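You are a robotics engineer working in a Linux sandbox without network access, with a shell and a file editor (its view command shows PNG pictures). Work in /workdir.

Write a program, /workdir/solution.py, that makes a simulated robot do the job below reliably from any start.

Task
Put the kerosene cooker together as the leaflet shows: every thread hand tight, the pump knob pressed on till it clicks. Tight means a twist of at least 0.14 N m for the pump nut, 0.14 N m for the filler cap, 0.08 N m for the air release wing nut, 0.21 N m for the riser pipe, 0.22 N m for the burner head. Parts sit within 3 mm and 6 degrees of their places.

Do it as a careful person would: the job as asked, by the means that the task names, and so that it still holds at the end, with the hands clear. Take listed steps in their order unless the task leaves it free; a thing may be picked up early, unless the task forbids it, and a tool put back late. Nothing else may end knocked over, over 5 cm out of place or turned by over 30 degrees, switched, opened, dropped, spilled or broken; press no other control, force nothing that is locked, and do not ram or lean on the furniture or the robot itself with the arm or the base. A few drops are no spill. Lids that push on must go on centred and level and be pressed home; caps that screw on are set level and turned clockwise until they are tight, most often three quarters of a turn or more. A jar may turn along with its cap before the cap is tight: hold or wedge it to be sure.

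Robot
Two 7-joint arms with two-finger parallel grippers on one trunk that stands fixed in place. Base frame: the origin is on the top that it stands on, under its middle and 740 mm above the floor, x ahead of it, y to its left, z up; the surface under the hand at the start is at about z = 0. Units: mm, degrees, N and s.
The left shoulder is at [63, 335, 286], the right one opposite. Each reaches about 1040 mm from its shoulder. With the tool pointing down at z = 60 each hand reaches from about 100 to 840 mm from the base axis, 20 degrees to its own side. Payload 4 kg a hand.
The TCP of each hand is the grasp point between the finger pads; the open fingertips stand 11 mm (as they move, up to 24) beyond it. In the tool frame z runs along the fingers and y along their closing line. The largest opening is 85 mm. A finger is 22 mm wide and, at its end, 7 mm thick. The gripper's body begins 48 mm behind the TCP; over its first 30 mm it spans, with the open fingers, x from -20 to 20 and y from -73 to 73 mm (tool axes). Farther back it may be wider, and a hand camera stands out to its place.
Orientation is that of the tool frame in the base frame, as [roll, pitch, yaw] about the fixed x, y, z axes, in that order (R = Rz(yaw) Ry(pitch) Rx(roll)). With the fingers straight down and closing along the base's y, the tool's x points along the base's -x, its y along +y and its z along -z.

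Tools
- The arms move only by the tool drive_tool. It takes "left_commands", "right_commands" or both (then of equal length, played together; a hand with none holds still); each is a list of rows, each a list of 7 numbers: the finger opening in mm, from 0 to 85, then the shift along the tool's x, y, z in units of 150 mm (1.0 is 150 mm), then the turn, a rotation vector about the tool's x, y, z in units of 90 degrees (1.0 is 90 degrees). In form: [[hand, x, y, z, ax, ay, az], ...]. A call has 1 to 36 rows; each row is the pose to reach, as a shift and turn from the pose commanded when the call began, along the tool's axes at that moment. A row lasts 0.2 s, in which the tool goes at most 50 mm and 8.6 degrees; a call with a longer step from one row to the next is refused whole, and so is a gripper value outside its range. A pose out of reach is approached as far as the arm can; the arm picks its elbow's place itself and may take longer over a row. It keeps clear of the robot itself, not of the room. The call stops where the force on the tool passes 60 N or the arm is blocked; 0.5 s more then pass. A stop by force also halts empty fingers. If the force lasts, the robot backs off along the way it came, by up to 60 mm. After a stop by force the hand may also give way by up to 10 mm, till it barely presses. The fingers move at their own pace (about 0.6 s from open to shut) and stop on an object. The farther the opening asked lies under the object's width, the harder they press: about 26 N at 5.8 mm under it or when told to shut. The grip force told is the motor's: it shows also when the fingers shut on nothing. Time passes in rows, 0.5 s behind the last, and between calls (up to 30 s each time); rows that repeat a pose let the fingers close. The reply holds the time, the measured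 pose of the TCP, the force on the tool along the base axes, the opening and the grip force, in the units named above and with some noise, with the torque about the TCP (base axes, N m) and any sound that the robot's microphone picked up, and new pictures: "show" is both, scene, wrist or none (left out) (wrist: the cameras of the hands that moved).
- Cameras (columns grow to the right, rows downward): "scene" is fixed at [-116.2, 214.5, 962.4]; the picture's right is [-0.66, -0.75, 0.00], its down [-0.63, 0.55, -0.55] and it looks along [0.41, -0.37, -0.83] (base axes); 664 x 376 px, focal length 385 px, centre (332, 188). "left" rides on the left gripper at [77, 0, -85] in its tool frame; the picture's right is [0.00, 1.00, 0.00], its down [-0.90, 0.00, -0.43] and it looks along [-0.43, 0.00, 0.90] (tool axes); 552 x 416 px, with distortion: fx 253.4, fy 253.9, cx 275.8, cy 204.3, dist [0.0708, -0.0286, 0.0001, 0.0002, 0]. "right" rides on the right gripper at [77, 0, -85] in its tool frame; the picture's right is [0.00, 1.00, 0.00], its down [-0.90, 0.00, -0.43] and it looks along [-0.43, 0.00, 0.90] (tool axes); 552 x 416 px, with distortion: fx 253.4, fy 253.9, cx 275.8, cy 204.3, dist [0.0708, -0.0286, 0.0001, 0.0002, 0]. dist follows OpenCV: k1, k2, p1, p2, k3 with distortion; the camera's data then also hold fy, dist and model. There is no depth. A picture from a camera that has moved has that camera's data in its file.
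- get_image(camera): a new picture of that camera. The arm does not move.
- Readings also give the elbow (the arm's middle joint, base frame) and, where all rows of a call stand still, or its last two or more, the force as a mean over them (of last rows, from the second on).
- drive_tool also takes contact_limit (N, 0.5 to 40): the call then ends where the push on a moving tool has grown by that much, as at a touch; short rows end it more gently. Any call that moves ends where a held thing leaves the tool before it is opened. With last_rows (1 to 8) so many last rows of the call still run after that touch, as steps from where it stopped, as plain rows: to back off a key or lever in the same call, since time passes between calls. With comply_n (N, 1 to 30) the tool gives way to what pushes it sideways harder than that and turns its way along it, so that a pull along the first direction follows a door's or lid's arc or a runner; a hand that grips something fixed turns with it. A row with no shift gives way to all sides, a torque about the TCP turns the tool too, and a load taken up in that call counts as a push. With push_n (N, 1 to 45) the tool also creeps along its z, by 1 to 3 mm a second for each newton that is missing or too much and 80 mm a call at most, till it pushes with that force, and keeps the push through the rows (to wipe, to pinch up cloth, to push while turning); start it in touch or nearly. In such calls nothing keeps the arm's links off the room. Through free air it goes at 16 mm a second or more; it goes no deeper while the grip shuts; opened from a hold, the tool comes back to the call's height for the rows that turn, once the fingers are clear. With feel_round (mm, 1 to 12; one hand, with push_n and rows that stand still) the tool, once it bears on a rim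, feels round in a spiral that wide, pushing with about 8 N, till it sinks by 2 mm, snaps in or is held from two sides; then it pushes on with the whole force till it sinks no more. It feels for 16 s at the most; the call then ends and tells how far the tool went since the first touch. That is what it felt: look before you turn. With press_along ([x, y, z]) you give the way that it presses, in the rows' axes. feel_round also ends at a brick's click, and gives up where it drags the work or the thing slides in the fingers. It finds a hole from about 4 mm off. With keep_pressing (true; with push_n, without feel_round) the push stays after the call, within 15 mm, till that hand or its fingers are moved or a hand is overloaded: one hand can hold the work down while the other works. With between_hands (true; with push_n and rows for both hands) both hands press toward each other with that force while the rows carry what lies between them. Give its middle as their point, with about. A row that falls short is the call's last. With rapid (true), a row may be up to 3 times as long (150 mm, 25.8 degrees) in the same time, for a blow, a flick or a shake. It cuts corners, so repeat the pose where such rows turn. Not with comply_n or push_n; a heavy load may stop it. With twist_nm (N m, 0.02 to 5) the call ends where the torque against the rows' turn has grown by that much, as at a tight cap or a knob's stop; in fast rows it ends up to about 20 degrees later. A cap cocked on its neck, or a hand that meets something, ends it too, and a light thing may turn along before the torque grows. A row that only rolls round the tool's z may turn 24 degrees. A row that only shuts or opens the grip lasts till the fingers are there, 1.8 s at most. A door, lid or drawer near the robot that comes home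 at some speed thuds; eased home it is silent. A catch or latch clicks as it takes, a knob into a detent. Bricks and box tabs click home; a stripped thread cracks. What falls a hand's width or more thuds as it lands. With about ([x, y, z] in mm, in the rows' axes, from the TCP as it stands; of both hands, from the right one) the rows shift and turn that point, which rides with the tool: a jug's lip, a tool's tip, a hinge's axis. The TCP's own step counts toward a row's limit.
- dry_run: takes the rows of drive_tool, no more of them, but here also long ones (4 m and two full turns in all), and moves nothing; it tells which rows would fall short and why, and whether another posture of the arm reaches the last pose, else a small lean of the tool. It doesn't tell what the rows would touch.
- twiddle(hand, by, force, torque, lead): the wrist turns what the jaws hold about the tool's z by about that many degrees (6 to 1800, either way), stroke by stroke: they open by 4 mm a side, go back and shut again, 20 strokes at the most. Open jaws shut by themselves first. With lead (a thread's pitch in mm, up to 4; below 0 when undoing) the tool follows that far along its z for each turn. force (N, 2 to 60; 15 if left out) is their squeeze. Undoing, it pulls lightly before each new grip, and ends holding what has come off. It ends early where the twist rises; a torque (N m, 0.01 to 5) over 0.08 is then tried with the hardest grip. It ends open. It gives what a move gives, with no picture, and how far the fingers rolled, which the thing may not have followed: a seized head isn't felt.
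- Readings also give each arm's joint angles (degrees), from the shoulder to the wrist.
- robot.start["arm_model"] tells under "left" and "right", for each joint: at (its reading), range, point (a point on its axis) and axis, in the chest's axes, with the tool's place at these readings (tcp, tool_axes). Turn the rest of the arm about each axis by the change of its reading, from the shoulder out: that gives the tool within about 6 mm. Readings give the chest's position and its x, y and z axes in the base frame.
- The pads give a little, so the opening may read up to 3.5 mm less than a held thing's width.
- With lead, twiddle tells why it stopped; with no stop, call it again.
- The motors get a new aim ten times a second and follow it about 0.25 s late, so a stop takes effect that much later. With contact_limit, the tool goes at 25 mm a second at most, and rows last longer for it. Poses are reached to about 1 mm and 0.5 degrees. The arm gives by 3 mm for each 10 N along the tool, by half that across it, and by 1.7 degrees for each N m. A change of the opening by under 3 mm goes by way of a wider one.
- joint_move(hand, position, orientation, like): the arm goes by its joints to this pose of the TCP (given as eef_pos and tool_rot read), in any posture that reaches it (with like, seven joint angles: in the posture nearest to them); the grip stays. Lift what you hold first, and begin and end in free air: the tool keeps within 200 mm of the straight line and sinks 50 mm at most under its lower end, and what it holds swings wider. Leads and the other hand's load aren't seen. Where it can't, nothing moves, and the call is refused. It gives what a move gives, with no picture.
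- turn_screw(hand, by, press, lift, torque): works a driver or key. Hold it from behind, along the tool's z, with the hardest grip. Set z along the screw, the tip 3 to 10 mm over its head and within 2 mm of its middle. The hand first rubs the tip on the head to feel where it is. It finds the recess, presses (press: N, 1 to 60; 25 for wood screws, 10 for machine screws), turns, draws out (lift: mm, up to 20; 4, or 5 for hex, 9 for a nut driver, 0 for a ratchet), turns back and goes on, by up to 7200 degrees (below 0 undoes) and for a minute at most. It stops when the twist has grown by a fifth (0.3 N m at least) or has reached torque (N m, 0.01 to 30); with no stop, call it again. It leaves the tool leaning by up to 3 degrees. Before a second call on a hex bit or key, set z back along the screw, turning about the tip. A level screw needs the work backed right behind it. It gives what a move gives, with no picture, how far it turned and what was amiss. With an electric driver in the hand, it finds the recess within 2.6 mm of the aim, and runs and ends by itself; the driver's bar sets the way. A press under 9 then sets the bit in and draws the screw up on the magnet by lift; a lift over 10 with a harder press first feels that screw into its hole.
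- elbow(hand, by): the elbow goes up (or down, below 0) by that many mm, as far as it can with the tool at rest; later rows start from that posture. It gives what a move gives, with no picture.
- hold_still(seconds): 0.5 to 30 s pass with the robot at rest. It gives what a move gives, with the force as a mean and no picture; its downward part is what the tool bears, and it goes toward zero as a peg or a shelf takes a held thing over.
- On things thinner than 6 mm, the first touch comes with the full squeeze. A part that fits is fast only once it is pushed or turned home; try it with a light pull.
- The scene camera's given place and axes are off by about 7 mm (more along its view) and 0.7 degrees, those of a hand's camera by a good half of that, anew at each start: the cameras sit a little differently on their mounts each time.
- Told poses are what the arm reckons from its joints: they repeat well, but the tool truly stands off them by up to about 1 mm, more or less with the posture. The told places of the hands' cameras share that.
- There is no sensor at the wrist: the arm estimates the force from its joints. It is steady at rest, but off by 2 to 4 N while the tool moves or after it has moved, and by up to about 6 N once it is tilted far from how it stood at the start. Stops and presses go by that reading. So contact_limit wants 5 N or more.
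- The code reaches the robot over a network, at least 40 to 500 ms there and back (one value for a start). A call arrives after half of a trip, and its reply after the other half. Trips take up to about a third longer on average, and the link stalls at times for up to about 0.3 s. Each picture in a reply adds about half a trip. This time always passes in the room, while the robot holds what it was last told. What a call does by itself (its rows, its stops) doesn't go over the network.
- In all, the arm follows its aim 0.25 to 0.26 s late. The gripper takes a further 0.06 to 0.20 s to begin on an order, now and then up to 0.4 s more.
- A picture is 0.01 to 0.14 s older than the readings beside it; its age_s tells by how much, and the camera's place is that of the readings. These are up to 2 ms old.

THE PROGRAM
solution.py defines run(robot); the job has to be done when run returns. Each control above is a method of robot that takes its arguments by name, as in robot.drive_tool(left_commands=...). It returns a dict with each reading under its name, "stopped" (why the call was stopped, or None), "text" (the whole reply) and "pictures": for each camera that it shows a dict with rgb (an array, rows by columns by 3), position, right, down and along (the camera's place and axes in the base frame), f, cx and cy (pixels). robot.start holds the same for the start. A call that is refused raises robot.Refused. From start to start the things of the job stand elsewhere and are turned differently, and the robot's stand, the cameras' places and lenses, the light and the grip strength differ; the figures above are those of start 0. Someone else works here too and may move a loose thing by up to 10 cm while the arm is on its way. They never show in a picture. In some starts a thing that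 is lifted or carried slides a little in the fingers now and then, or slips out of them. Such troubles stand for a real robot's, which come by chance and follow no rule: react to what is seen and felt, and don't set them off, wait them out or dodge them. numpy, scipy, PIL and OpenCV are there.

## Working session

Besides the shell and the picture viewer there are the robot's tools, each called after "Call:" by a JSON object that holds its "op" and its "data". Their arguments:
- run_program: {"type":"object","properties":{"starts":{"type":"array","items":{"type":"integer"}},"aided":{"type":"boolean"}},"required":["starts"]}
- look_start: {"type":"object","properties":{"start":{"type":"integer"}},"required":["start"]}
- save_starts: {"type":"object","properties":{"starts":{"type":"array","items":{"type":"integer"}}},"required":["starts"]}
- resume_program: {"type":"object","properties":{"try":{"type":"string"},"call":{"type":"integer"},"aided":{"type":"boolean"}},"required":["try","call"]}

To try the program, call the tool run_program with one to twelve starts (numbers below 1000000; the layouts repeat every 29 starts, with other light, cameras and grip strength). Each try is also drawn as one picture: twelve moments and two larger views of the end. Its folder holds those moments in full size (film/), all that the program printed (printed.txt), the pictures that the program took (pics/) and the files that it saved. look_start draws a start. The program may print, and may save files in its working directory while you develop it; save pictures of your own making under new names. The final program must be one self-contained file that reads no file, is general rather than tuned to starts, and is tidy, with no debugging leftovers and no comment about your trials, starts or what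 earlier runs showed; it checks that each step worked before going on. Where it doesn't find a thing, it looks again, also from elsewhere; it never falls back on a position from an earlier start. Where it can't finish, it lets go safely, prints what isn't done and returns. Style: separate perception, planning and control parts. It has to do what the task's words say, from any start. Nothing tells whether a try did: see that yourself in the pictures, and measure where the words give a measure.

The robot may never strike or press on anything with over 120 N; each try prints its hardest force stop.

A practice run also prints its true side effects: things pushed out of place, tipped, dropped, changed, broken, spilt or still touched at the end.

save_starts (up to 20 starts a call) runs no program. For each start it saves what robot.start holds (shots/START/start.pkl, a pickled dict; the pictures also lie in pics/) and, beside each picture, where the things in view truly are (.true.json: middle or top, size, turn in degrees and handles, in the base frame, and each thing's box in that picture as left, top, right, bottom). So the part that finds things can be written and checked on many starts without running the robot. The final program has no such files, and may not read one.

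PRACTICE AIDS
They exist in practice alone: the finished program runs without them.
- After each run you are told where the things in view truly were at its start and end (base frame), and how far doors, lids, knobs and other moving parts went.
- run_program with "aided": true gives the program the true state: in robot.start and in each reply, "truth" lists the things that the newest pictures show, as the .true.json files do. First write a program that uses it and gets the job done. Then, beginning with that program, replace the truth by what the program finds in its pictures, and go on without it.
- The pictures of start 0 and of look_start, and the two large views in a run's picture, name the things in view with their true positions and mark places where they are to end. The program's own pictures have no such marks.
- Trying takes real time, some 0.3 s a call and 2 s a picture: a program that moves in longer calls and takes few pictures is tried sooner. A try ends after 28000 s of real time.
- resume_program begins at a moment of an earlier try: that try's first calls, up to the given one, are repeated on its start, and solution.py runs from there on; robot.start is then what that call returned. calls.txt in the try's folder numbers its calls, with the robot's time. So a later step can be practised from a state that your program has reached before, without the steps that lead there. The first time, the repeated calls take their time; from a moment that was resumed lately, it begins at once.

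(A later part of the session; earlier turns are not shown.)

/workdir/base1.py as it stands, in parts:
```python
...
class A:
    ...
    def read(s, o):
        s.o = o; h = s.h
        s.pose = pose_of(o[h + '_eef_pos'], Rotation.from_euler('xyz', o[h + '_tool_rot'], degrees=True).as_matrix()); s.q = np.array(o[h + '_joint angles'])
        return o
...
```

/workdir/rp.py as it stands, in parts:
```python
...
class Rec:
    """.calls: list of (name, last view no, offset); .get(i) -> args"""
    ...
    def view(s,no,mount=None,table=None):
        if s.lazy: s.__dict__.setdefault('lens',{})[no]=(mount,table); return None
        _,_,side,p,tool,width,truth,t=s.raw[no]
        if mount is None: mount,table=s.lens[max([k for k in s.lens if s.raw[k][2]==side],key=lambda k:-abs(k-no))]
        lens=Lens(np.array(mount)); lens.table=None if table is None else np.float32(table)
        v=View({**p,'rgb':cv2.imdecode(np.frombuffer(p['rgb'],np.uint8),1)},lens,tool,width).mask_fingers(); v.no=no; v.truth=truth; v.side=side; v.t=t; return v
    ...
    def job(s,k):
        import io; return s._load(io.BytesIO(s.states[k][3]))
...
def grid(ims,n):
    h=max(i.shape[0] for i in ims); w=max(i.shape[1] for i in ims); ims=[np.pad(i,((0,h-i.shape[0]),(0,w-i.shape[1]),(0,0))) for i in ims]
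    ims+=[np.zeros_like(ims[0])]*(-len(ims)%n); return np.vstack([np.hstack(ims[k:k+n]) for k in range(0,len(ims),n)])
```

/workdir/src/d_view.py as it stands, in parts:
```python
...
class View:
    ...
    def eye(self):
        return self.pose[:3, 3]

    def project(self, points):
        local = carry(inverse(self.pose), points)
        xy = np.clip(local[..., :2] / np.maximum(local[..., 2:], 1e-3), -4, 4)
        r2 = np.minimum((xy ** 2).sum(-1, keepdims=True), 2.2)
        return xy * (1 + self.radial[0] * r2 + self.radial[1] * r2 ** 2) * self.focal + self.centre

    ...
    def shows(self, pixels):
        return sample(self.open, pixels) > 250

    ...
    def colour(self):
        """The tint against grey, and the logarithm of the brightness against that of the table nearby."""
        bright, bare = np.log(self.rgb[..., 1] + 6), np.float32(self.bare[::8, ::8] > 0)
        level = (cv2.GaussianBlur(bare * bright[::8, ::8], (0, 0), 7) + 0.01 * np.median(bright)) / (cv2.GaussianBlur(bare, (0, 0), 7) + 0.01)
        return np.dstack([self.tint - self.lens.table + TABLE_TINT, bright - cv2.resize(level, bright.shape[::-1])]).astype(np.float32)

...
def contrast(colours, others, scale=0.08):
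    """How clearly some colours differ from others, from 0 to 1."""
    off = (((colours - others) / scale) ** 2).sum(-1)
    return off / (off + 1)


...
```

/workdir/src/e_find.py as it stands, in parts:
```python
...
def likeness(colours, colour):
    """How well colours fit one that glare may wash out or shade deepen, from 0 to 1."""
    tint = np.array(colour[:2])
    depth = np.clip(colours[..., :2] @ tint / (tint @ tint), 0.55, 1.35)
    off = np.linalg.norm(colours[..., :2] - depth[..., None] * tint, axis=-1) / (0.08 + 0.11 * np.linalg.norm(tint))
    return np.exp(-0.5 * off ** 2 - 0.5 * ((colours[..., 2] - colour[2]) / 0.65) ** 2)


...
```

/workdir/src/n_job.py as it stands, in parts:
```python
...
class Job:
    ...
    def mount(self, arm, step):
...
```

```bash
cd /workdir; cat trace.py; cat t3.py; cat p10.py; cat rp.py; cat src/f_kin.py src/i_route.py
```

```text
# ---- dev tracing (not part of the final program) ----
import pickle as _pk, time as _time, traceback as _tb, io as _io, os as _os, resource as _res
_G = globals(); _LOG = open('log.txt', 'w'); _S = dict(t=0.0, calls=0, truth=None, kind=None, views=0); _REC = open('rec.pkl', 'wb')
np.set_printoptions(precision=1, suppress=True, linewidth=220)
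def _log(*a): print('%6.1f #%d' % (_S['t'], _S['calls']), *a, file=_LOG, flush=True)
class _P(_pk.Pickler):
    def persistent_id(s, o):
        if isinstance(o, Kind): return ('kind', o.name)
        if isinstance(o, type) and _G.get(o.__name__) is o and o.__module__ == __name__: return ('class', o.__name__)
        if isinstance(o, View) and hasattr(o, 'no'): return ('view', o.no, o.lens.mount.tolist(), None if o.lens.table is None else o.lens.table.tolist())
        if o is _S.get('robot'): return ('robot',)
def _rec(*o): _P(_REC).dump(o); _REC.flush()
def _th(t): return 'None' if t is None else f'{t.kind.name[-9:]} q{t.quality:.2f} n{t.edges} {t.middle} t{tilt_of(t.pose):.1f}'
def _true(name=None):
    return [(t['centre'], t['tilt']) + ((t['yaw'],) if 'tank' in t['name'] else ()) for t in _S['truth'] or [] if t['name'] == (name or _S['kind'])] if _S['truth'] else ''
def _wrap(owner, name, after=None, before=None):
    f = owner[name] if isinstance(owner, dict) else getattr(owner, name)
    def g(*a, **k):
        if before: before(*a, **k)
        t0 = _time.process_time(); r = f(*a, **k); _S['cpu'] = _time.process_time() - t0
        if after: after(r, *a, **k)
        return r
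    owner.__setitem__(name, g) if isinstance(owner, dict) else setattr(owner, name, g)
def _noted(r, arm, reply):
    _S['t'] = reply['time_s']
    if reply.get('truth'): _S['truth'] = reply['truth']
    if reply.get('heard'): _log('HEARD', reply['heard'])
    if reply.get('stopped') and 'as much as was asked' not in reply['stopped'] and 'torque grew' not in reply['stopped']: _log('STOPPED', arm.side, reply['stopped'][:140], arm.pose[:3, 3], reply[arm.side + '_ft_force'])
    if arm.fell_short and _S.get('control') != 'elbow': _log('SHORT', [v for k, v in reply.items() if 'out of reach' in k], arm.joints)
    arm.force = reply[arm.side + '_ft_force']; _S['tw'] = _S.get('tw', [0])[-3:] + [arm.twist]
_wrap(Arm, 'note', _noted)
class _Abort(BaseException): pass
def _count(arm, control, **k):
    if _S['t'] > _CFG.get('time', 2200) or _os.path.exists('/workdir/STOP') or _S.get('setbacks', 0) > _CFG.get('setbacks', 12): raise _Abort()
    _S['calls'] += 1; _S['control'] = control
_wrap(Arm, 'call', before=_count)
def _looked(v, arm):
    v.no = _S['views']; _S['views'] += 1; p = arm.reply['pictures'][arm.side]
    _rec('view', v.no, arm.side, {**p, 'rgb': cv2.imencode('.png', np.asarray(p['rgb']))[1].tobytes()}, v.tool, v.width, arm.reply.get('truth'), _S['t'])
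_wrap(Arm, 'look', _looked)
_init = Setback.__init__
def _sb(s, m, spot=None): _init(s, m, spot); _S['setbacks'] = _S.get('setbacks', 0) + (not any(f.name == 'view_from' for f in _tb.extract_stack())); _log('SETBACK', m, spot, '<'.join(f.name for f in _tb.extract_stack()[-2::-1] if f.name != 'g').split('<carry_out')[0][:50])
Setback.__init__ = _sb
_wrap(Arm, 'follow', lambda r, arm, route: _log('  went', arm.side, arm.aim[:3, 3], len(route.postures), 'tres', route.trespass, arm.joints.round()))
_wrap(Arm, 'probe', lambda r, arm, pose, force, **k: _log('  probe', force, r, 'left %.1f' % pose_gap(arm.pose, pose, 0), 'part', (arm.pose @ arm.load.held)[:3, 3] if arm.load else '', arm.force))
_wrap(Arm, 'feel_round', lambda r, arm: _log('  felt', arm.pose[:3, 3], arm.reply['text'][-200:].replace('\n', ' ') if 0 else {k: v for k, v in arm.reply.items() if not k.startswith(('left_', 'right_', 'chest', 'text', 'pictures', 'truth', 'time'))}))
def _recorded(name, show):
    def after(r, *a, **k): _log(' ', name, 'v%d' % (_S['views'] - 1), show(r, *a), '%.1fs' % _S['cpu'])
    _wrap(_G, name, after, lambda *a, **k: _rec('call', name, a, k))
_recorded('find_again', lambda r, views, thing, *a: f'{_th(r)} moved {r.middle - thing.middle if r else 0} {_true()}')
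_recorded('find_in_hand', lambda r, view, kind, held, *a: f'q{r.quality:.2f} n{r.edges} d{(r.pose - held)[:3, 3]} r{rotation_vector(r.pose @ inverse(held))} at {carry(view.tool @ r.pose, kind.middle)} {_true()}')
_recorded('find_cooker', lambda r, view, tank, *a: f'q{r.quality:.2f} n{r.edges} d{(r.pose - tank)[:3, 3]} at {r.pose[:3, 3]} {heading(r.pose[:3, 0]):.1f} {_true("cooker tank")}')
_recorded('find_on_cooker', lambda r, view, kind, seat, *a: f'{_th(r)} d{(r.pose - seat)[:3, 3]} {_true()}')
_wrap(_G, 'find_large', lambda r, *a: _log('  large', _th(r), '%.1fs' % _S['cpu']))
_wrap(_G, 'find_lying_rod', lambda r, *a: _log('  lying', _th(r), '%.1fs' % _S['cpu']))
_wrap(_G, 'find_rods', lambda r, *a: _log('  rods', [_th(t) for t in r]))
_wrap(_G, 'find_small', lambda r, *a: _log('  small %.1fs' % _S['cpu'], *('\n      ' + _th(t) for t in r)))
_wrap(Planner, 'choose', lambda p, pl, *a: _log('  plan', p and ('LR'[pl.linkages.index(p.linkage)], round(p.cost, 1), 'lean %.0f' % tilt_of(p.grip.pose @ turn(X, 180)), None if p.spot is None else (p.spot[:3, 3], round(tilt_of(p.spot)))), '%.1fs' % _S['cpu']))
_wrap(Job, 'lift', lambda r, job, arm, *a: _log('  lifted', arm.width, arm.squeeze, arm.load.held[:3, 3]))
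_wrap(Screwing, 'stroke', lambda r, s, *a: _log('  stroke %.0f/%.0f' % (s.turned, s.needed), 'RESISTED' if r else '', 'twist %.2f' % (_S['tw'][-2] - _S['tw'][-1]), s.arm.pose[:3, 3], s.arm.joints[[2, 6]]))
_wrap(Bench, 'search', before=lambda b, kind, spot=None: _log('SEARCH', kind.name, spot))
_wrap(Bench, 'scrutinise', lambda r, b, t: _log('  scrutiny', _th(t), '->', _th(r), r and len(r.views), _true(t.kind.name)))
_wrap(_G, 'follow_up', lambda r, view, t, *a: _log('  followed', _th(r), r and len(r.views)))
def _drop(job, arm, step):
    k = str(STEPS.index(step)); how = _CFG.get('drop', {}).pop(k, None)
    if how is None: return
    tank = job.bench.tank.middle; p = arm.aim[:3, 3]; goal = p + (tank - p) * [1, 1, 0] * how[0]; goal[2] = how[1]
    job.bench.travel(arm, pose_of(goal, arm.aim[:3, :3])); w = arm.opening; load, arm.load = arm.load, None; _log('  FORCED DROP', arm.aim[:3, 3])
    arm.drive([arm.aim] * 2, load.grip.hold.width + 12); arm.load = load; arm.grip(w)
_wrap(Job, 'insert', before=_drop)
def _step(job, step):
    _S['kind'] = step.kind.name; _log('==', step.kind.name, 'cpu %.0f' % _time.process_time(), 'mem %d' % (_res.getrusage(_res.RUSAGE_SELF).ru_maxrss // 1024), _time.strftime('%H:%M:%S'))
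    b = _io.BytesIO(); keep = [(a.reply, a.sounds) for a in job.bench.arms]
    for a in job.bench.arms: a.reply = None
    _P(b).dump(job); _rec('state', STEPS.index(step), _S['calls'], b.getvalue())
    for a, (r, s) in zip(job.bench.arms, keep): a.reply = r
_wrap(Job, 'carry_out', before=_step)
import json as _js
_ALL = _js.load(open('/workdir/devcfg.json')); _CFG = {**_ALL.get('all', {}), **_ALL.get(_os.getcwd().split('start')[-1], {})}
ATTEMPTS = _CFG.get('attempts', ATTEMPTS)
def _yaw(arm):
    arm.drive([arm.aim], show='wrist'); return [(t['name'][-5:], t['yaw'], t['foot_top_z']) for t in _S['truth'] or [] if t['name'] in (_S['kind'], 'cooker tank', 'riser pipe')]
def _measure(r, s):
    if not _CFG.get('measure') or not s.hold.is_round or abs(s.grip[2, 2]) < 0.999: return
    arm = s.arm; s.take_hold(s.first); arm.load = None; arm.grip(s.hold.width + 7); _log('  MEASURE', _yaw(arm), heading(arm.pose[:3, 0]))
    for tq in (s.step.thread.tight, s.step.thread.tight + 0.1):
        rep = arm.call('twiddle', hand=arm.side, by=20, torque=tq, lead=1.5); arm.aim, arm.opening = arm.pose, arm.width
        _log('  MEASURE', tq, rep['stopped'], rep.get('fingers rolled'), rep.get('strokes'), 'hd %.0f' % heading(arm.pose[:3, 0]), arm.width, _yaw(arm))
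_wrap(Screwing, 'tighten', _measure)
class _U(_pk.Unpickler):
    def persistent_load(s, p):
        return {'kind': lambda: next(k for k in _G.values() if isinstance(k, Kind) and k.name == p[1]), 'class': lambda: _G[p[1]], 'robot': lambda: _S['robot'], 'view': lambda: _view(*p[1:])}[p[0]]()
    def find_class(s, m, n): return _G[n] if n in _G and isinstance(_G[n], type) and _G[n].__module__ == __name__ else super().find_class(m, n)
def _view(no, mount, table):
    _, _, side, p, tool, width, *_ = _S['old'][no]; lens = Lens(np.array(mount)); lens.table = None if table is None else np.float32(table)
    v = View({**p, 'rgb': cv2.imdecode(np.frombuffer(p['rgb'], np.uint8), 1)}, lens, tool, width).mask_fingers(); v.no = no; return v
def _resumed(robot, folder, index):
    f = open(f'/workdir/runs/{folder}/rec.pkl', 'rb'); _S['old'] = {}
    while True:
        r = _U(f).load()
        if r[0] == 'view': _S['old'][r[1]] = r; _rec(*r); _S['views'] = r[1] + 1
        if r[0] == 'state' and r[1] == index: break
    job = _U(_io.BytesIO(r[3])).load(); _S['calls'] = r[2]; del _S['old']
    for a in job.bench.arms: a.note(robot.start)
    return job
def _dev(robot):
    if 'resume' in _CFG: job = _resumed(robot, _CFG['resume'], _CFG['steps'][0])
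    else: job = Job(robot); job.bench.survey()
    for k in _CFG['steps']:
        try: job.carry_out(STEPS[k]); _log('DONE', STEPS[k].kind.name)
        except Impasse as e: _log('IMPASSE', e)
    job.stand_clear()
_run = run
def run(robot):
    _S['robot'] = robot; _log('pid', _os.getpid(), _os.getcwd(), _time.strftime('%H:%M:%S'))
    try: (_dev if 'steps' in _CFG else _run)(robot)
    except _Abort: _log('ABORT'); print('watchdog')
    except BaseException: _log(_tb.format_exc()); raise
    finally: _log('END cpu %.0f' % _time.process_time(), _time.strftime('%H:%M:%S'))
exec(open('rp.py').read())
def test(run,state,kind,nos,mid,rad):
    R=Rec(run); job=R.job(state); b=job.bench
    views=[R.view(n,b.arms[R.raw[n][2]=='right'].lens.mount.tolist(),b.arms[R.raw[n][2]=='right'].lens.table.tolist()) for n in nos]
    t0=time.time(); t=find_stray_rod(views,kind,np.array(mid,float),rad,b.room.things); T=truths(views)
    print(run,nos,kind.name,t and (round(t.quality,2),t.edges,t.middle.round(1),round(tilt_of(t.pose),1)),t and verdict(t,T),'%.1fs'%(time.time()-t0)); return views,t
if __name__=='__main__':
    test('020_start5',11,LEG,range(28,30),(220,-130,0),250)
    test('020_start5',13,LEG,range(55,57),(278,-127,0),250)
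    test('020_start5',13,LEG,range(55,62),(278,-127,0),430)
    test('020_start5',13,LEG,range(55,74),(360,-127,0),750)
    test('020_start11',1,PLUNGER,range(25,27),(143,-153,0),190)
    test('020_start11',1,PLUNGER,range(25,32),(143,-153,0),370)
    test('020_start11',1,PLUNGER,range(25,44),(343,-153,0),700)
    test('020_start6',1,PLUNGER,range(80,82),(220,9,0),190)
    test('020_start6',1,PLUNGER,range(80,87),(220,9,0),370)
    test('020_start6',1,LEG,range(0,22),(220,9,0),750)
    test('020_start6',1,PLUNGER,range(0,22),(220,9,0),750)
exec(open('plib.py').read())
R=Rec('020_start7'); job=R.job(9); b=job.bench; room=b.room; room.remove(*b.loose(INNER_CAP))
vs,th,sc=R.args('find_again',134); th=find_again(vs,th,sc); print(th.pose[:3,2])
print(chain(job,th,STEPS[9]))
cv2.imwrite('t1.png',np.hstack([show_map(room.heights),show_map(room.elbow_room(),top=120)]))
# replay loader for runs/*/rec.pkl
exec(open('pre.py').read())
class _U(pickle.Unpickler):
    def persistent_load(s,p):
        return {'kind':lambda:next(k for k in globals().values() if isinstance(k,Kind) and k.name==p[1]),'class':lambda:globals()[p[1]],'robot':lambda:None,'view':lambda:s.rec.view(*p[1:])}[p[0]]()
    def find_class(s,m,n): return globals()[n] if n in globals() and isinstance(globals()[n],type) and globals()[n].__module__==__name__ else super().find_class(m,n)
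class Rec:
    """.calls: list of (name, last view no, offset); .get(i) -> args"""
    def __init__(s,run):
        s.f=open(f'runs/{run}/rec.pkl','rb'); s.raw={}; s.calls=[]; s.states={}; s.lazy=True; last=-1
        while True:
            at=s.f.tell()
            try: r=s._load(s.f)
            except (EOFError,pickle.UnpicklingError): break
            if r[0]=='view': s.raw[r[1]]=r; last=r[1]
            elif r[0]=='call': s.calls.append((r[1],last,at))
            elif r[0]=='state': s.states[r[1]]=r
        s.lazy=False
    def _load(s,f): u=_U(f); u.rec=s; return u.load()
    def view(s,no,mount=None,table=None):
        if s.lazy: s.__dict__.setdefault('lens',{})[no]=(mount,table); return None
        _,_,side,p,tool,width,truth,t=s.raw[no]
        if mount is None: mount,table=s.lens[max([k for k in s.lens if s.raw[k][2]==side],key=lambda k:-abs(k-no))]
        lens=Lens(np.array(mount)); lens.table=None if table is None else np.float32(table)
        v=View({**p,'rgb':cv2.imdecode(np.frombuffer(p['rgb'],np.uint8),1)},lens,tool,width).mask_fingers(); v.no=no; v.truth=truth; v.side=side; v.t=t; return v
    def args(s,name,no):
        at=next(a for n,l,a in s.calls if n==name and l==no); s.f.seek(at); return s._load(s.f)[2]
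    def nos(s,name): return [l for n,l,a in s.calls if n==name]
    def job(s,k):
        import io; return s._load(io.BytesIO(s.states[k][3]))
def true_near(v,kind,p):
    c=[t for t in v.truth or [] if t['name']==kind.name]
    return min(c,key=lambda t:np.linalg.norm(np.array(t['centre'])-p),default=None)
def grid(ims,n):
    h=max(i.shape[0] for i in ims); w=max(i.shape[1] for i in ims); ims=[np.pad(i,((0,h-i.shape[0]),(0,w-i.shape[1]),(0,0))) for i in ims]
    ims+=[np.zeros_like(ims[0])]*(-len(ims)%n); return np.vstack([np.hstack(ims[k:k+n]) for k in range(0,len(ims),n)])
class Linkage:
    """The kinematics of one arm: a shoulder, an elbow and a wrist, with the elbow kept on top."""

    MARGINS = np.array([5, 5, 5, 5, 8, 4, 8])

    def __init__(self, model, chest):
        points, axes = np.array(model["point"]) + chest, unit(model["axis"])
        tool = pose_of(np.array(model["tcp"]) + chest, Rotation.from_matrix(np.array(model["tool_axes"]).T).as_matrix())
        self.shoulder = np.array([*points[0, :2], points[1, 2]])
        self.foot = self.shoulder * [1, 1, 0]
        self.upper, self.fore = np.linalg.norm(points[3] - points[1]), np.linalg.norm(points[5] - points[3])
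        self.hand = np.linalg.norm(tool[:3, 3] - points[5])
        self.low, self.high = np.array(model["range"]).T + np.outer([1, -1], self.MARGINS)
        self.signs, reached = np.zeros(7), np.eye(4)
        for k, (axis, angle) in enumerate(zip(axes, model["at"])):
            own = Y if k % 2 else Z
            self.signs[k] = np.sign(axis @ reached[:3, :3] @ own)
            reached = reached @ turn(own, self.signs[k] * angle)
        self.flange = reached[:3, :3].T @ tool[:3, :3]

    def solve(self, pose):
        """The joint angles for a pose of the tool, or None."""
        reach = pose[:3, 3] - self.hand * pose[:3, 2] - self.shoulder
        span, out = np.linalg.norm(reach), math.hypot(reach[0], reach[1])
        bend = (span ** 2 - self.upper ** 2 - self.fore ** 2) / (2 * self.upper * self.fore)
        if abs(bend) > 0.97 or out < 90:
            return None
        bend, swing = math.acos(bend), math.atan2(reach[1], reach[0])
        lean = math.atan2(out, reach[2]) - math.atan2(self.fore * math.sin(bend), self.upper + self.fore * math.cos(bend))
        (c, s), (cp, sp) = (math.cos(swing), math.sin(swing)), (math.cos(lean + bend), math.sin(lean + bend))
        rest = np.array([[c * cp, s * cp, -sp], [-s, c, 0], [c * sp, s * sp, cp]]) @ pose[:3, :3] @ self.flange.T
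        side = 1 if rest[0, 2] > -0.3 * abs(rest[1, 2]) else -1
        joints = self.signs * np.degrees([
            swing, lean, 0, bend, math.atan2(side * rest[1, 2], side * rest[0, 2]),
            side * math.acos(np.clip(rest[2, 2], -1, 1)), math.atan2(side * rest[2, 1], -side * rest[2, 0])])
        return joints if (joints >= self.low).all() and (joints <= self.high).all() else None

    def bones(self, joints):
        """The shoulder, elbow and wrist, and the pose of the tool."""
        reached, points = pose_of(self.shoulder), []
        for k, (angle, length) in enumerate(zip(self.signs * joints, (0, self.upper, 0, self.fore, 0, self.hand, 0))):
            reached = reached @ turn(Y if k % 2 else Z, angle) @ shift(z=length)
            points.append(reached[:3, 3])
        return np.array(points[0:5:2]), reached @ pose_of(axes=self.flange)


CRUISE = 335.0                  # height of the tool's centre on its way from place to place
ROW_TURN, ROW_ROLL = 8.0, 23.0  # how far the tool may turn in a row, and how far if it only rolls
MAST = np.concatenate([beads([(0, 0, 0), (0, 0, 110)]) + 30 * bearing(60 * k) for k in range(6)] + [beads([(0, 0, 110), (-190, 0, 900)])])


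def skeleton(linkage, joints):
    """Points along the middle of an arm, from its foot to its palm, and the pose of its tool."""
    bones, tool = linkage.bones(joints)
    return beads([linkage.foot, *bones, carry(tool, (0, 0, -60))]), tool


def robot_gap(linkage, joints, width, others):
    """How much room an arm has to spare toward its own foot, the camera mast and the other arm's points."""
    line, tool = skeleton(linkage, joints)
    hand = carry(tool, hand_points(width))
    return min(cdist(hand, line[:22]).min() - 58, cdist(hand, MAST).min() - 45, cdist(line[12:], MAST).min() - 90,
               cdist(hand, others).min() - 62, cdist(line, others).min() - 132)


@dataclass(eq=False)
class Posture:
    joints: np.ndarray
    pose: np.ndarray


def posture(linkage, pose):
    joints = linkage.solve(pose)
    return None if joints is None else Posture(joints, pose)


def raised(linkage, pose, most):
    """The posture straight above a pose, as high as the arm gets up to `most`; None if that is no height at all."""
    return next(filter(None, (posture(linkage, shift(z=rise) @ pose) for rise in np.arange(most, 15, -15))), None)


def waypoints(linkage, end, cruise):
    """Sets of postures that lead from one end of a route up or back, and on to a comfortable place at cruising height."""
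    above = raised(linkage, end.pose, cruise - end.pose[2, 3])
    behind = posture(linkage, end.pose @ shift(z=-100)) if end.pose[2, 2] > -0.94 else None
    out = (end.pose[:3, 3] - linkage.foot) * [1, 1, 0]
    easy = linkage.solve(hand_down(linkage.foot + unit(out) * np.clip(np.linalg.norm(out), 300, 480) + cruise * Z, heading(out)))
    if easy is not None:
        easy[6] = end.joints[6]
        easy = Posture(easy, linkage.bones(easy)[1])
    return [via for via in ([], [above], [behind], [easy], [above, easy], [behind, easy]) if all(via)]


def goes_straight(a, b):
    """Whether the tool is led along a line between two postures, rather than swung by the joints."""
    way, change = (b.pose - a.pose)[:3, 3], np.abs(b.joints - a.joints)
    parallel = np.abs(b.pose - a.pose)[:3, :3].max() < 0.1 and change.max() < 90
    return parallel and (math.hypot(*way[:2]) < 10 or np.linalg.norm(way) < 110) or change[:6].max() < 15 and change[6] < 40


def passage(linkage, a, b):
    """The postures at short intervals between two others."""
    change, way = np.abs(b.joints - a.joints), inverse(a.pose) @ b.pose
    for share in np.linspace(0, 1, 4 + int(change[:6].max() / 2.5 + change[6] / 12))[1:-1]:
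        joints = a.joints + share * (b.joints - a.joints)
        yield Posture(joints, a.pose @ nudge(share * np.r_[way[:3, 3], rotation_vector(way)]) if goes_straight(a, b) else linkage.bones(joints)[1])


@dataclass
class Route:
    postures: list
    blocked: bool       # by something known or by the robot itself
    trespass: float     # how much farther than its start it leads into space that isn't known to be free


def plan_route(room, linkage, start, goal, width, load, others):
    """The best way between two postures; `load` holds the points of what the hand carries, in the tool's frame."""
    moving = np.concatenate([hand_points(width), load])
    cruise = CRUISE + max(0.0, moving[:, 2].max() - 60)

    @lru_cache(maxsize=None)
    def margins(here):
        """The gaps to things and to the robot, and what they and any trespass cost."""
        points = np.concatenate([carry(here.pose, moving), skeleton(linkage, here.joints)[0][30:-12] - 50 * Z])
        gaps, spare, trespass = room.gaps(points, 30), robot_gap(linkage, here.joints, width, others), room.trespass(points)
        return np.array([gaps.min(), spare, trespass, ((1 - gaps / 30) ** 2).sum() + max(0.0, 1 - spare / 20) + 0.3 * trespass])

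    @lru_cache(maxsize=None)
    def troubles(a, b):
        """How often a leg is blocked, how far it trespasses, and its cost; near an end it may be as tight as that is."""
        gaps, spares, trespasses, costs = np.array([margins(here) for here in passage(linkage, a, b)]).T
        gap, spare = np.min([(30, 0), *(margins(end)[:2] for end in (a, b) if end in (start, goal))], axis=0) - 3
        blocked = (gaps < np.clip(gap, 0 if goes_straight(a, b) else 6, 12)) | (spares < min(spare, -15))
        return np.array([blocked.sum(), np.maximum(0, trespasses - margins(start)[2]).sum(), costs.sum() + 1000 * blocked.sum() + 0.3])

    best, least = None, math.inf
    for out, back in itertools.product(waypoints(linkage, start, cruise), waypoints(linkage, goal, cruise)):
        legs, total = list(itertools.pairwise([start, *out, *back[::-1], goal])), np.zeros(3)
        for leg in legs:
            total += troubles(*leg) if total[2] + 0.3 < least else math.inf
        if total[2] < least:
            best, least = Route([step for leg in legs for step in gentle_steps(linkage, *leg)], total[0] > 0, total[1]), total[2]
    return best


def gentle_steps(linkage, a, b):
    """Split a move of the joints until the tool stays near the straight line in each piece."""
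    path = np.array([linkage.bones(joints)[1][:3, 3] for joints in np.linspace(a.joints, b.joints, 9)])
    strays = np.linalg.norm(path - np.linspace(path[0], path[-1], 9), axis=1).max() > 140
    if not goes_straight(a, b) and (strays or path[:, 2].min() < path[[0, -1], 2].min() - 30):
        middle = Posture((a.joints + b.joints) / 2, linkage.bones((a.joints + b.joints) / 2)[1])
        return gentle_steps(linkage, a, middle) + gentle_steps(linkage, middle, b)
    return [b]


def straight_line(start, end, pace):
    """Poses of the tool a row apart, from just after one pose to another."""
    change = inverse(start) @ end
    way, twist = change[:3, 3], rotation_vector(change)
    rolls_only = np.abs([*way, *twist[:2]]).max() < 1e-6
    count = max(1, math.ceil(np.linalg.norm(way) / pace), math.ceil(np.linalg.norm(twist) / (ROW_ROLL if rolls_only else ROW_TURN)))
    return [start @ shift(*way * k / count) @ turn(twist, k / count) for k in range(1, count + 1)]


def arc(frame, grip, start, end, gently=False):
    """Poses of the tool a row apart, as a part in its grip turns about the z of a frame between two angles."""
    rolls_only = np.abs(grip[:2, 2:]).max() < 1e-6 and not gently
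    count = math.ceil(abs(end - start) / (ROW_ROLL if rolls_only else ROW_TURN))
    return [frame @ turn(Z, angle) @ grip for angle in np.linspace(start, end, count + 1)]


def nearest_on_way(poses, pose):
    """The pose on the straight way through some poses that is nearest to another."""
    way = [poses[0], *(step for a, b in itertools.pairwise(poses) for step in straight_line(a, b, 0.1))]
    return min(way, key=lambda step: np.linalg.norm((step - pose)[:3, 3]))
```

```bash
cd /workdir; cat pre.py; grep -n "FORCED\|SEARCH\|lying\|rods" runs/020_start6/log.txt | head -30; grep -n "FORCED\|SEARCH\|lying\|rods" runs/020_start11/log.txt | head; grep -n "def find_lying_rod" -A22 old/src_020b/e_find.py
```

```text
for _f in ['a_head','b_shapes','c_hand','c_kinds','d_view','e_calib','e_find','f_kin','g_room','i_route','j_survey','k_grasp','l_arm','m_bench','n_job']: exec(open(f'src/{_f}.py').read())
exec(open('dev.py').read())
np.set_printoptions(precision=2,suppress=True,linewidth=170)
def load(run):
    S=pickle.load(open(f'runs/{run}/shots.pkl','rb')); lenses={}; out=[]
    for s in S:
        p=dict(s['picture'])
        if p['rgb'].ndim<3: p['rgb']=cv2.imdecode(p['rgb'],1)
        lens=lenses.setdefault(s['side'],Lens(s['mount']))
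        v=View(p,lens,s['tool'],s['width']).mask_fingers(); v.tag=s['tag']; v.side=s['side']; v.truth=s['truth']; out.append(v)
    for h,l in lenses.items(): l.learn_table([v for v in out if v.side==h and v.tag=='first'] or [v for v in out if v.side==h])
    return out
def show_map(a,shape=Room.SHAPE,top=320):
    im=cv2.applyColorMap(np.clip(a.reshape(shape)/top*255,0,255).astype(np.uint8),cv2.COLORMAP_TURBO)
    return cv2.resize(im[::-1,::-1],None,fx=2,fy=2,interpolation=cv2.INTER_NEAREST)

KINDS={k.name:k for k in globals().copy().values() if isinstance(k,Kind)}; KINDS['cooker tank']=TANK
def truths(vs):
    T={}
    for v in vs:
        for t in v.truth or []:
            if t['name'] in KINDS: T[(t['name'],tuple(t['centre']))]=t
    return list(T.values())
def verdict(th,T):
    if th is None: return 'NONE'
    c=[t for t in T if KINDS[t['name']] is th.kind]
    if not c: return f'{th.kind.name[:9]} q{th.quality:.2f} ?'
    t=min(c,key=lambda t:flat_distance(t['centre'],th.middle)); d=np.linalg.norm(th.middle-t['centre']); dt=tilt_of(th.pose)-t['tilt']
    dy=wrapped(heading(th.pose[:3,0])-t['yaw']+(90 if th.kind is BOARD else 0),th.kind.period) if th.kind.period else 0
    return f"{th.kind.name[-9:]} q{th.quality:.2f} d{d:.0f}"+(f' TILT{tilt_of(th.pose):.0f}/{t["tilt"]}' if t['tilt'] or abs(dt)>3 else '')+(f' yaw{dy:.0f}' if abs(dy)>1.5 else '')
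def load_cal(r):
    al=load(r); sc,m=pickle.load(open(f'runs/{r}/large.pkl','rb'))
    for v in al: v.lens.mount=m[v.side]
    return al,[Thing(KINDS[n],p) for n,p in sc]
20: 137.1 #48   rods ['p plunger q0.35 n145 [166.4  22.7  46. ] t0.6', 'ooker leg q0.65 n307 [170.1  74.8 105.6] t0.4', 'ooker leg q0.54 n412 [173.2 126.7 105.6] t0.3', 'ooker leg q0.47 n403 [176.2 178.6 105.5] t0.2', 'ooker leg q0.49 n380 [179.2 230.1 105.5] t0.3']
32: 214.6 #65   rods ['p plunger q0.39 n150 [166.7  23.   46. ] t0.4', 'ooker leg q0.67 n307 [170.   74.6 105.6] t0.3', 'ooker leg q0.55 n412 [173.1 126.6 105.5] t0.2', 'ooker leg q0.49 n403 [176.1 179.  105.6] t0.4', 'ooker leg q0.51 n380 [179.  230.1 105.5] t0.2']
56: 269.5 #76   FORCED DROP [ 237.2 -276.5  250. ]
59: 274.0 #79 SEARCH fibre washer [ 237.3 -276.8  250. ]
72: 301.2 #93 SEARCH fibre washer [ 237.1 -261.5    1.6]
88: 343.4 #109 SEARCH fibre washer [ 228.3 -262.     1.5]
104: 373.1 #125 SEARCH fibre washer [ 216.8 -263.5    1.6]
120: 401.4 #141 SEARCH fibre washer [ 224.7 -264.1    1.6]
189: 742.2 #230   FORCED DROP [212.1 -40.9 300. ]
204: 783.3 #243 SEARCH pump plunger [212.2 -41.8 299.9]
208: 794.2 #247   rods ['ooker leg q0.00 n0 [169.8  60.2 105.5] t0.0', 'ooker leg q0.00 n0 [175.8 164.  105.5] t0.0', 'ooker leg q0.00 n0 [178.8 216.  105.5] t0.0']
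209: 794.2 #247   lying p plunger q0.23 n53 [370.3 137.3   5.6] t92.0 0.9s
217: 843.0 #258   rods ['ooker leg q0.49 n285 [170.   75.6 105.5] t0.7', 'ooker leg q0.44 n184 [173.2 127.  105.5] t0.4', 'ooker leg q0.39 n161 [176.3 179.3 105.5] t0.5', 'ooker leg q0.00 n0 [179.1 230.5 105.5] t0.0']
218: 843.0 #258   lying p plunger q0.40 n187 [-25.9 -24.8   5.7] t93.6 1.2s
235: 978.8 #290   rods ['ooker leg q0.53 n389 [169.6  74.7 105.5] t0.2', 'ooker leg q0.51 n404 [173.3 126.7 105.5] t0.3', 'ooker leg q0.47 n393 [176.1 179.  105.5] t0.2', 'ooker leg q0.52 n289 [179.1 231.5 105.5] t0.4']
236: 978.8 #290   lying p plunger q0.28 n189 [511.2  96.5   5.3] t92.9 3.5s
247:1042.0 #309   rods ['ooker leg q0.53 n389 [169.6  74.7 105.5] t0.2', 'ooker leg q0.51 n404 [173.3 126.7 105.5] t0.3', 'ooker leg q0.47 n393 [176.1 179.  105.5] t0.2', 'ooker leg q0.52 n289 [179.1 231.5 105.5] t0.4']
248:1042.0 #309   lying p plunger q0.28 n141 [391.8 686.5   5.5] t93.0 4.3s
260:1071.2 #319   FORCED DROP [ 193.7 -438.4  300. ]
263:1075.8 #322 SEARCH air release wing nut [ 193.5 -438.4  299.9]
284:1130.6 #344 SEARCH air release wing nut [ 360. -420.   22.]
334:1319.2 #423 SEARCH filler cap [ 125.1 -412.9    8.6]
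363:1397.3 #458   FORCED DROP [ 343.2 -354.2  300. ]
366:1400.9 #461 SEARCH filler cap [ 343.3 -354.6  300.1]
17: 164.4 #53   rods ['p plunger q0.38 n143 [ 119.1 -139.8   46. ] t0.9', 'ooker leg q0.55 n275 [114.9 -87.5 105.5] t0.3', 'ooker leg q0.55 n278 [111.1 -36.  105.5] t0.2', 'ooker leg q0.59 n368 [107.   15.6 105.4] t0.4', 'ooker leg q0.56 n293 [103.6  67.5 105.5] t0.3']
29: 233.9 #67   rods ['p plunger q0.38 n143 [ 116.7 -139.4   46. ] t0.8', 'ooker leg q0.55 n273 [114.1 -86.7 105.5] t0.2', 'ooker leg q0.52 n279 [110.1 -35.9 105.5] t0.3', 'ooker leg q0.60 n368 [106.   15.6 105.5] t0.4', 'ooker leg q0.52 n295 [101.5  66.7 105.5] t0.6']
53: 293.1 #78   FORCED DROP [ 143.  -153.1  250. ]
56: 297.6 #81 SEARCH pump plunger [ 142.8 -153.1  249.3]
60: 311.2 #87   rods ['ooker leg q0.50 n253 [114.  -87.7 105.5] t0.1', 'ooker leg q0.45 n109 [110.1 -35.8 105.5] t0.1', 'ooker leg q0.00 n0 [106.7  16.4 105.5] t0.0', 'ooker leg q0.00 n0 [103.   68.3 105.5] t0.0']
61: 311.2 #87   lying p plunger q0.34 n97 [-20.5 -24.8   5.6] t93.6 0.6s
68: 349.4 #97   rods ['ooker leg q0.52 n463 [113.9 -87.7 105.5] t0.2', 'ooker leg q0.44 n417 [110.  -36.  105.5] t0.4', 'ooker leg q0.48 n391 [106.6  15.3 105.7] t0.4', 'ooker leg q0.46 n357 [102.6  67.4 105.5] t0.5']
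69: 349.4 #97   lying p plunger q0.31 n224 [-12.4 -22.5   5.8] t93.1 1.6s
85: 500.5 #127   rods ['ooker leg q0.52 n463 [113.9 -87.7 105.5] t0.2', 'ooker leg q0.44 n419 [110.1 -36.1 105.5] t0.3', 'ooker leg q0.46 n396 [107.2  14.8 105.5] t0.2', 'ooker leg q0.45 n381 [103.2  66.8 105.5] t0.3']
86: 500.5 #127   lying p plunger q0.38 n133 [508.  353.8   5.7] t92.9 3.6s
242:def find_lying_rod(views, chart, kind, scenery):
243-    """The likeliest pose of a rod that lies on the table, or None."""
244-    trials = []
245-    for pose in chart.outline_poses(kind, 6, turn(X, kind.rests[0]), 360, 4):
246-        middle = shift(*carry(pose, kind.middle))
247-        seen = best_views(views, kind, settled(kind, pose, scenery), scenery, 4)
248-        turned = [settled(kind, middle @ turn(Z, end + spin) @ inverse(middle) @ pose, scenery) for end in (0, 180) for spin in span(6, 1.5)]
249-        if seen:
250-            trials.append((seen, max((slide_to_edges(seen, kind, pose, 15, scenery) for pose in turned), key=lambda trial: trial[1])[0]))
251-    return likeliest(appraise(seen, kind, pose, scenery, [3, 3, 1.5, 2, 2, 3]) for seen, pose in trials)
252-
253-
254-def find_small(views, chart, kinds, scenery, is_open, mirages):
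255-    """Match small parts to the places where something of their colour stands out from the table or the board.
256-
257-    A match counts for less where a mirage of its kind was seen before."""
258-    def account(kind, spot, level):
259-        thing = identify(views, kind, spot, scenery, level)
260-        if thing:
261-            thing.quality *= 0.7 ** sum(mirage.kind is kind and flat_distance(mirage.middle, thing.middle) < 35 for mirage in mirages)
262-        return thing
263-
264-    def blurred(height, measure, size):
```

```bash
cd /workdir; cat > t9.py <<'E'
exec(open('rp.py').read())
def crops(run,nos,name,size=150):
    R=Rec(run); ims=[]
    for n in nos:
        v=R.view(n); t=[t for t in v.truth or [] if t['name']==name]
        if not t: continue
        p=v.project(np.array(t[0]['centre'],float)).round().astype(int); im=cv2.imdecode(np.frombuffer(R.raw[n][3]['rgb'],np.uint8),1)[...,::-1]
        im=np.pad(im,((size,size),(size,size),(0,0)))
        if not v.shows(p[None])[0]: continue
        c=im[p[1]+size//2:p[1]+size//2+size,p[0]+size//2:p[0]+size//2+size]
        c=cv2.resize(c,None,fx=2,fy=2); cv2.putText(c,f'{n}',(4,16),0,0.6,(255,255,255),2); ims.append(c); print(n,t[0]['centre'],t[0]['tilt'],v.eye.round())
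    return ims
cv2.imwrite('t1.png',grid(crops('020_start6',range(84,104),'pump plunger')[:5]+crops('020_start11',range(25,44),'pump plunger')[:5],5))
E
python t9.py
```

```text
84 [220.0, 9.0, 6.0] 94 [133. -30. 291.]
85 [220.0, 9.0, 6.0] 94 [ 242. -116.  290.]
86 [220.0, 9.0, 6.0] 94 [ 295. -125.  406.]
87 [220.0, 9.0, 6.0] 94 [ 213. -170.  406.]
88 [220.0, 9.0, 6.0] 94 [ 148. -123.  406.]
89 [220.0, 9.0, 6.0] 94 [167. -31. 407.]
90 [220.0, 9.0, 6.0] 94 [237. -75. 406.]
101 [220.0, 9.0, 6.0] 94 [188. 147. 407.]
25 [143.0, -153.0, 80.0] 0 [ 204. -100.  294.]
26 [143.0, -153.0, 80.0] 0 [ 158. -232.  293.]
27 [143.0, -153.0, 80.0] 0 [  33. -160.  399.]
28 [143.0, -153.0, 80.0] 0 [ 61. -74. 399.]
29 [143.0, -153.0, 80.0] 0 [ 189. -142.  398.]
30 [143.0, -153.0, 80.0] 0 [299. -96. 400.]
31 [143.0, -153.0, 80.0] 0 [ 152. -153.  399.]
33 [143.0, -153.0, 80.0] 0 [602. 131. 398.]
```

View /workdir/t1.png

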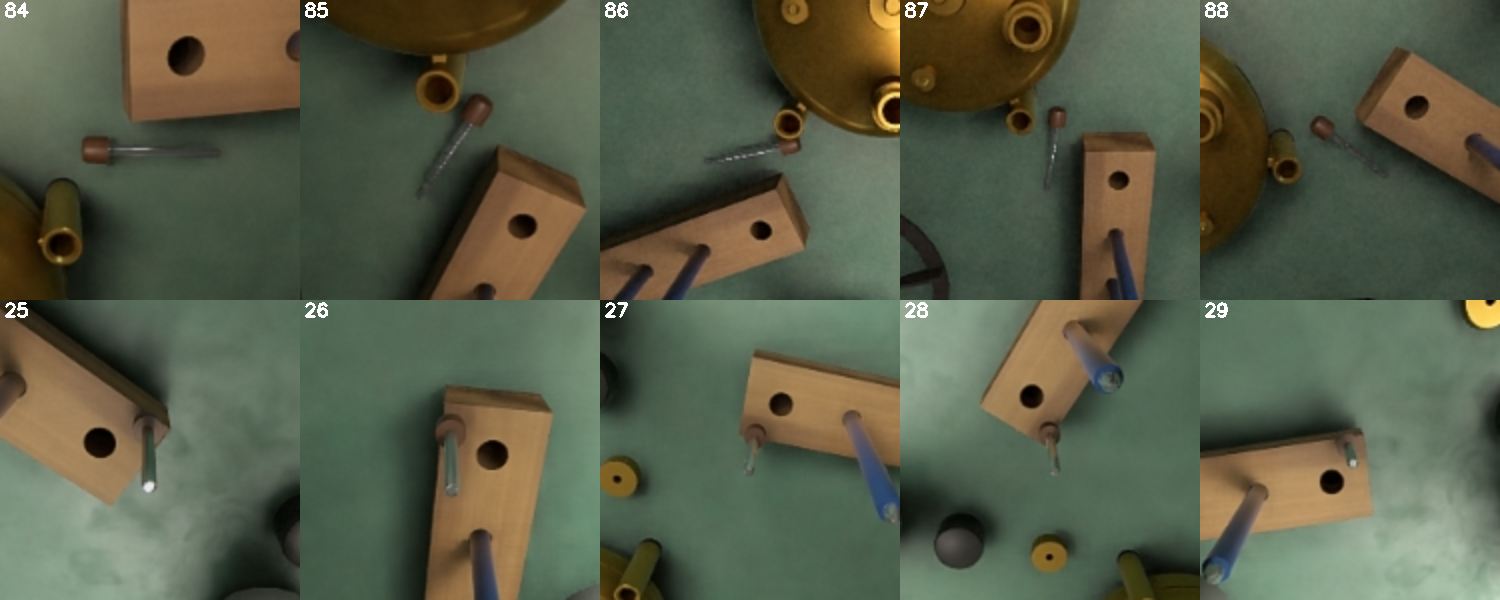

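```bash
cd /workdir; cat > t9.py <<'E'
exec(open('rp.py').read())
ims=[]
for run,nos in (('020_start6',range(84,89)),('020_start11',range(25,30))):
    R=Rec(run); job=R.job(1); b=job.bench
    for n in nos:
        l=b.arms[R.raw[n][2]=='right'].lens; v=R.view(n,l.mount.tolist(),l.table.tolist()); t=[t for t in v.truth if t['name']=='pump plunger'][0]
        p=v.project(np.array(t['centre'],float)).round().astype(int); size=150
        around=(cv2.medianBlur(np.uint8(np.clip(v.colour*80+128,0,255)),15)-127.5)/80
        c=contrast(v.colour,around,(0.1,0.1,0.2)); lk=likeness(v.colour,(-0.55,0.2,-0.55))
        im=np.uint8(255*np.dstack([c,c,lk*c**0.5])); im=np.pad(im,((size,size),(size,size),(0,0)))
        ims.append(cv2.resize(im[p[1]+size//2:p[1]+size//2+size,p[0]+size//2:p[0]+size//2+size],None,fx=2,fy=2))
        if run.endswith('6'):
            w=v.colour[max(0,p[1]-50):p[1]+50,max(0,p[0]-50):p[0]+50].reshape(-1,3); print(n,np.median(w[(w[:,0]<-0.42)&(w[:,1]<0.4)],axis=0))
cv2.imwrite('t1.png',grid(ims,5))
E
python t9.py
```

```text
84 [-0.47  0.27 -2.4 ]
85 [-0.52  0.31 -2.  ]
86 [-0.47  0.27 -2.37]
87 [-0.48  0.33 -2.23]
88 [-0.46  0.32 -2.04]
```

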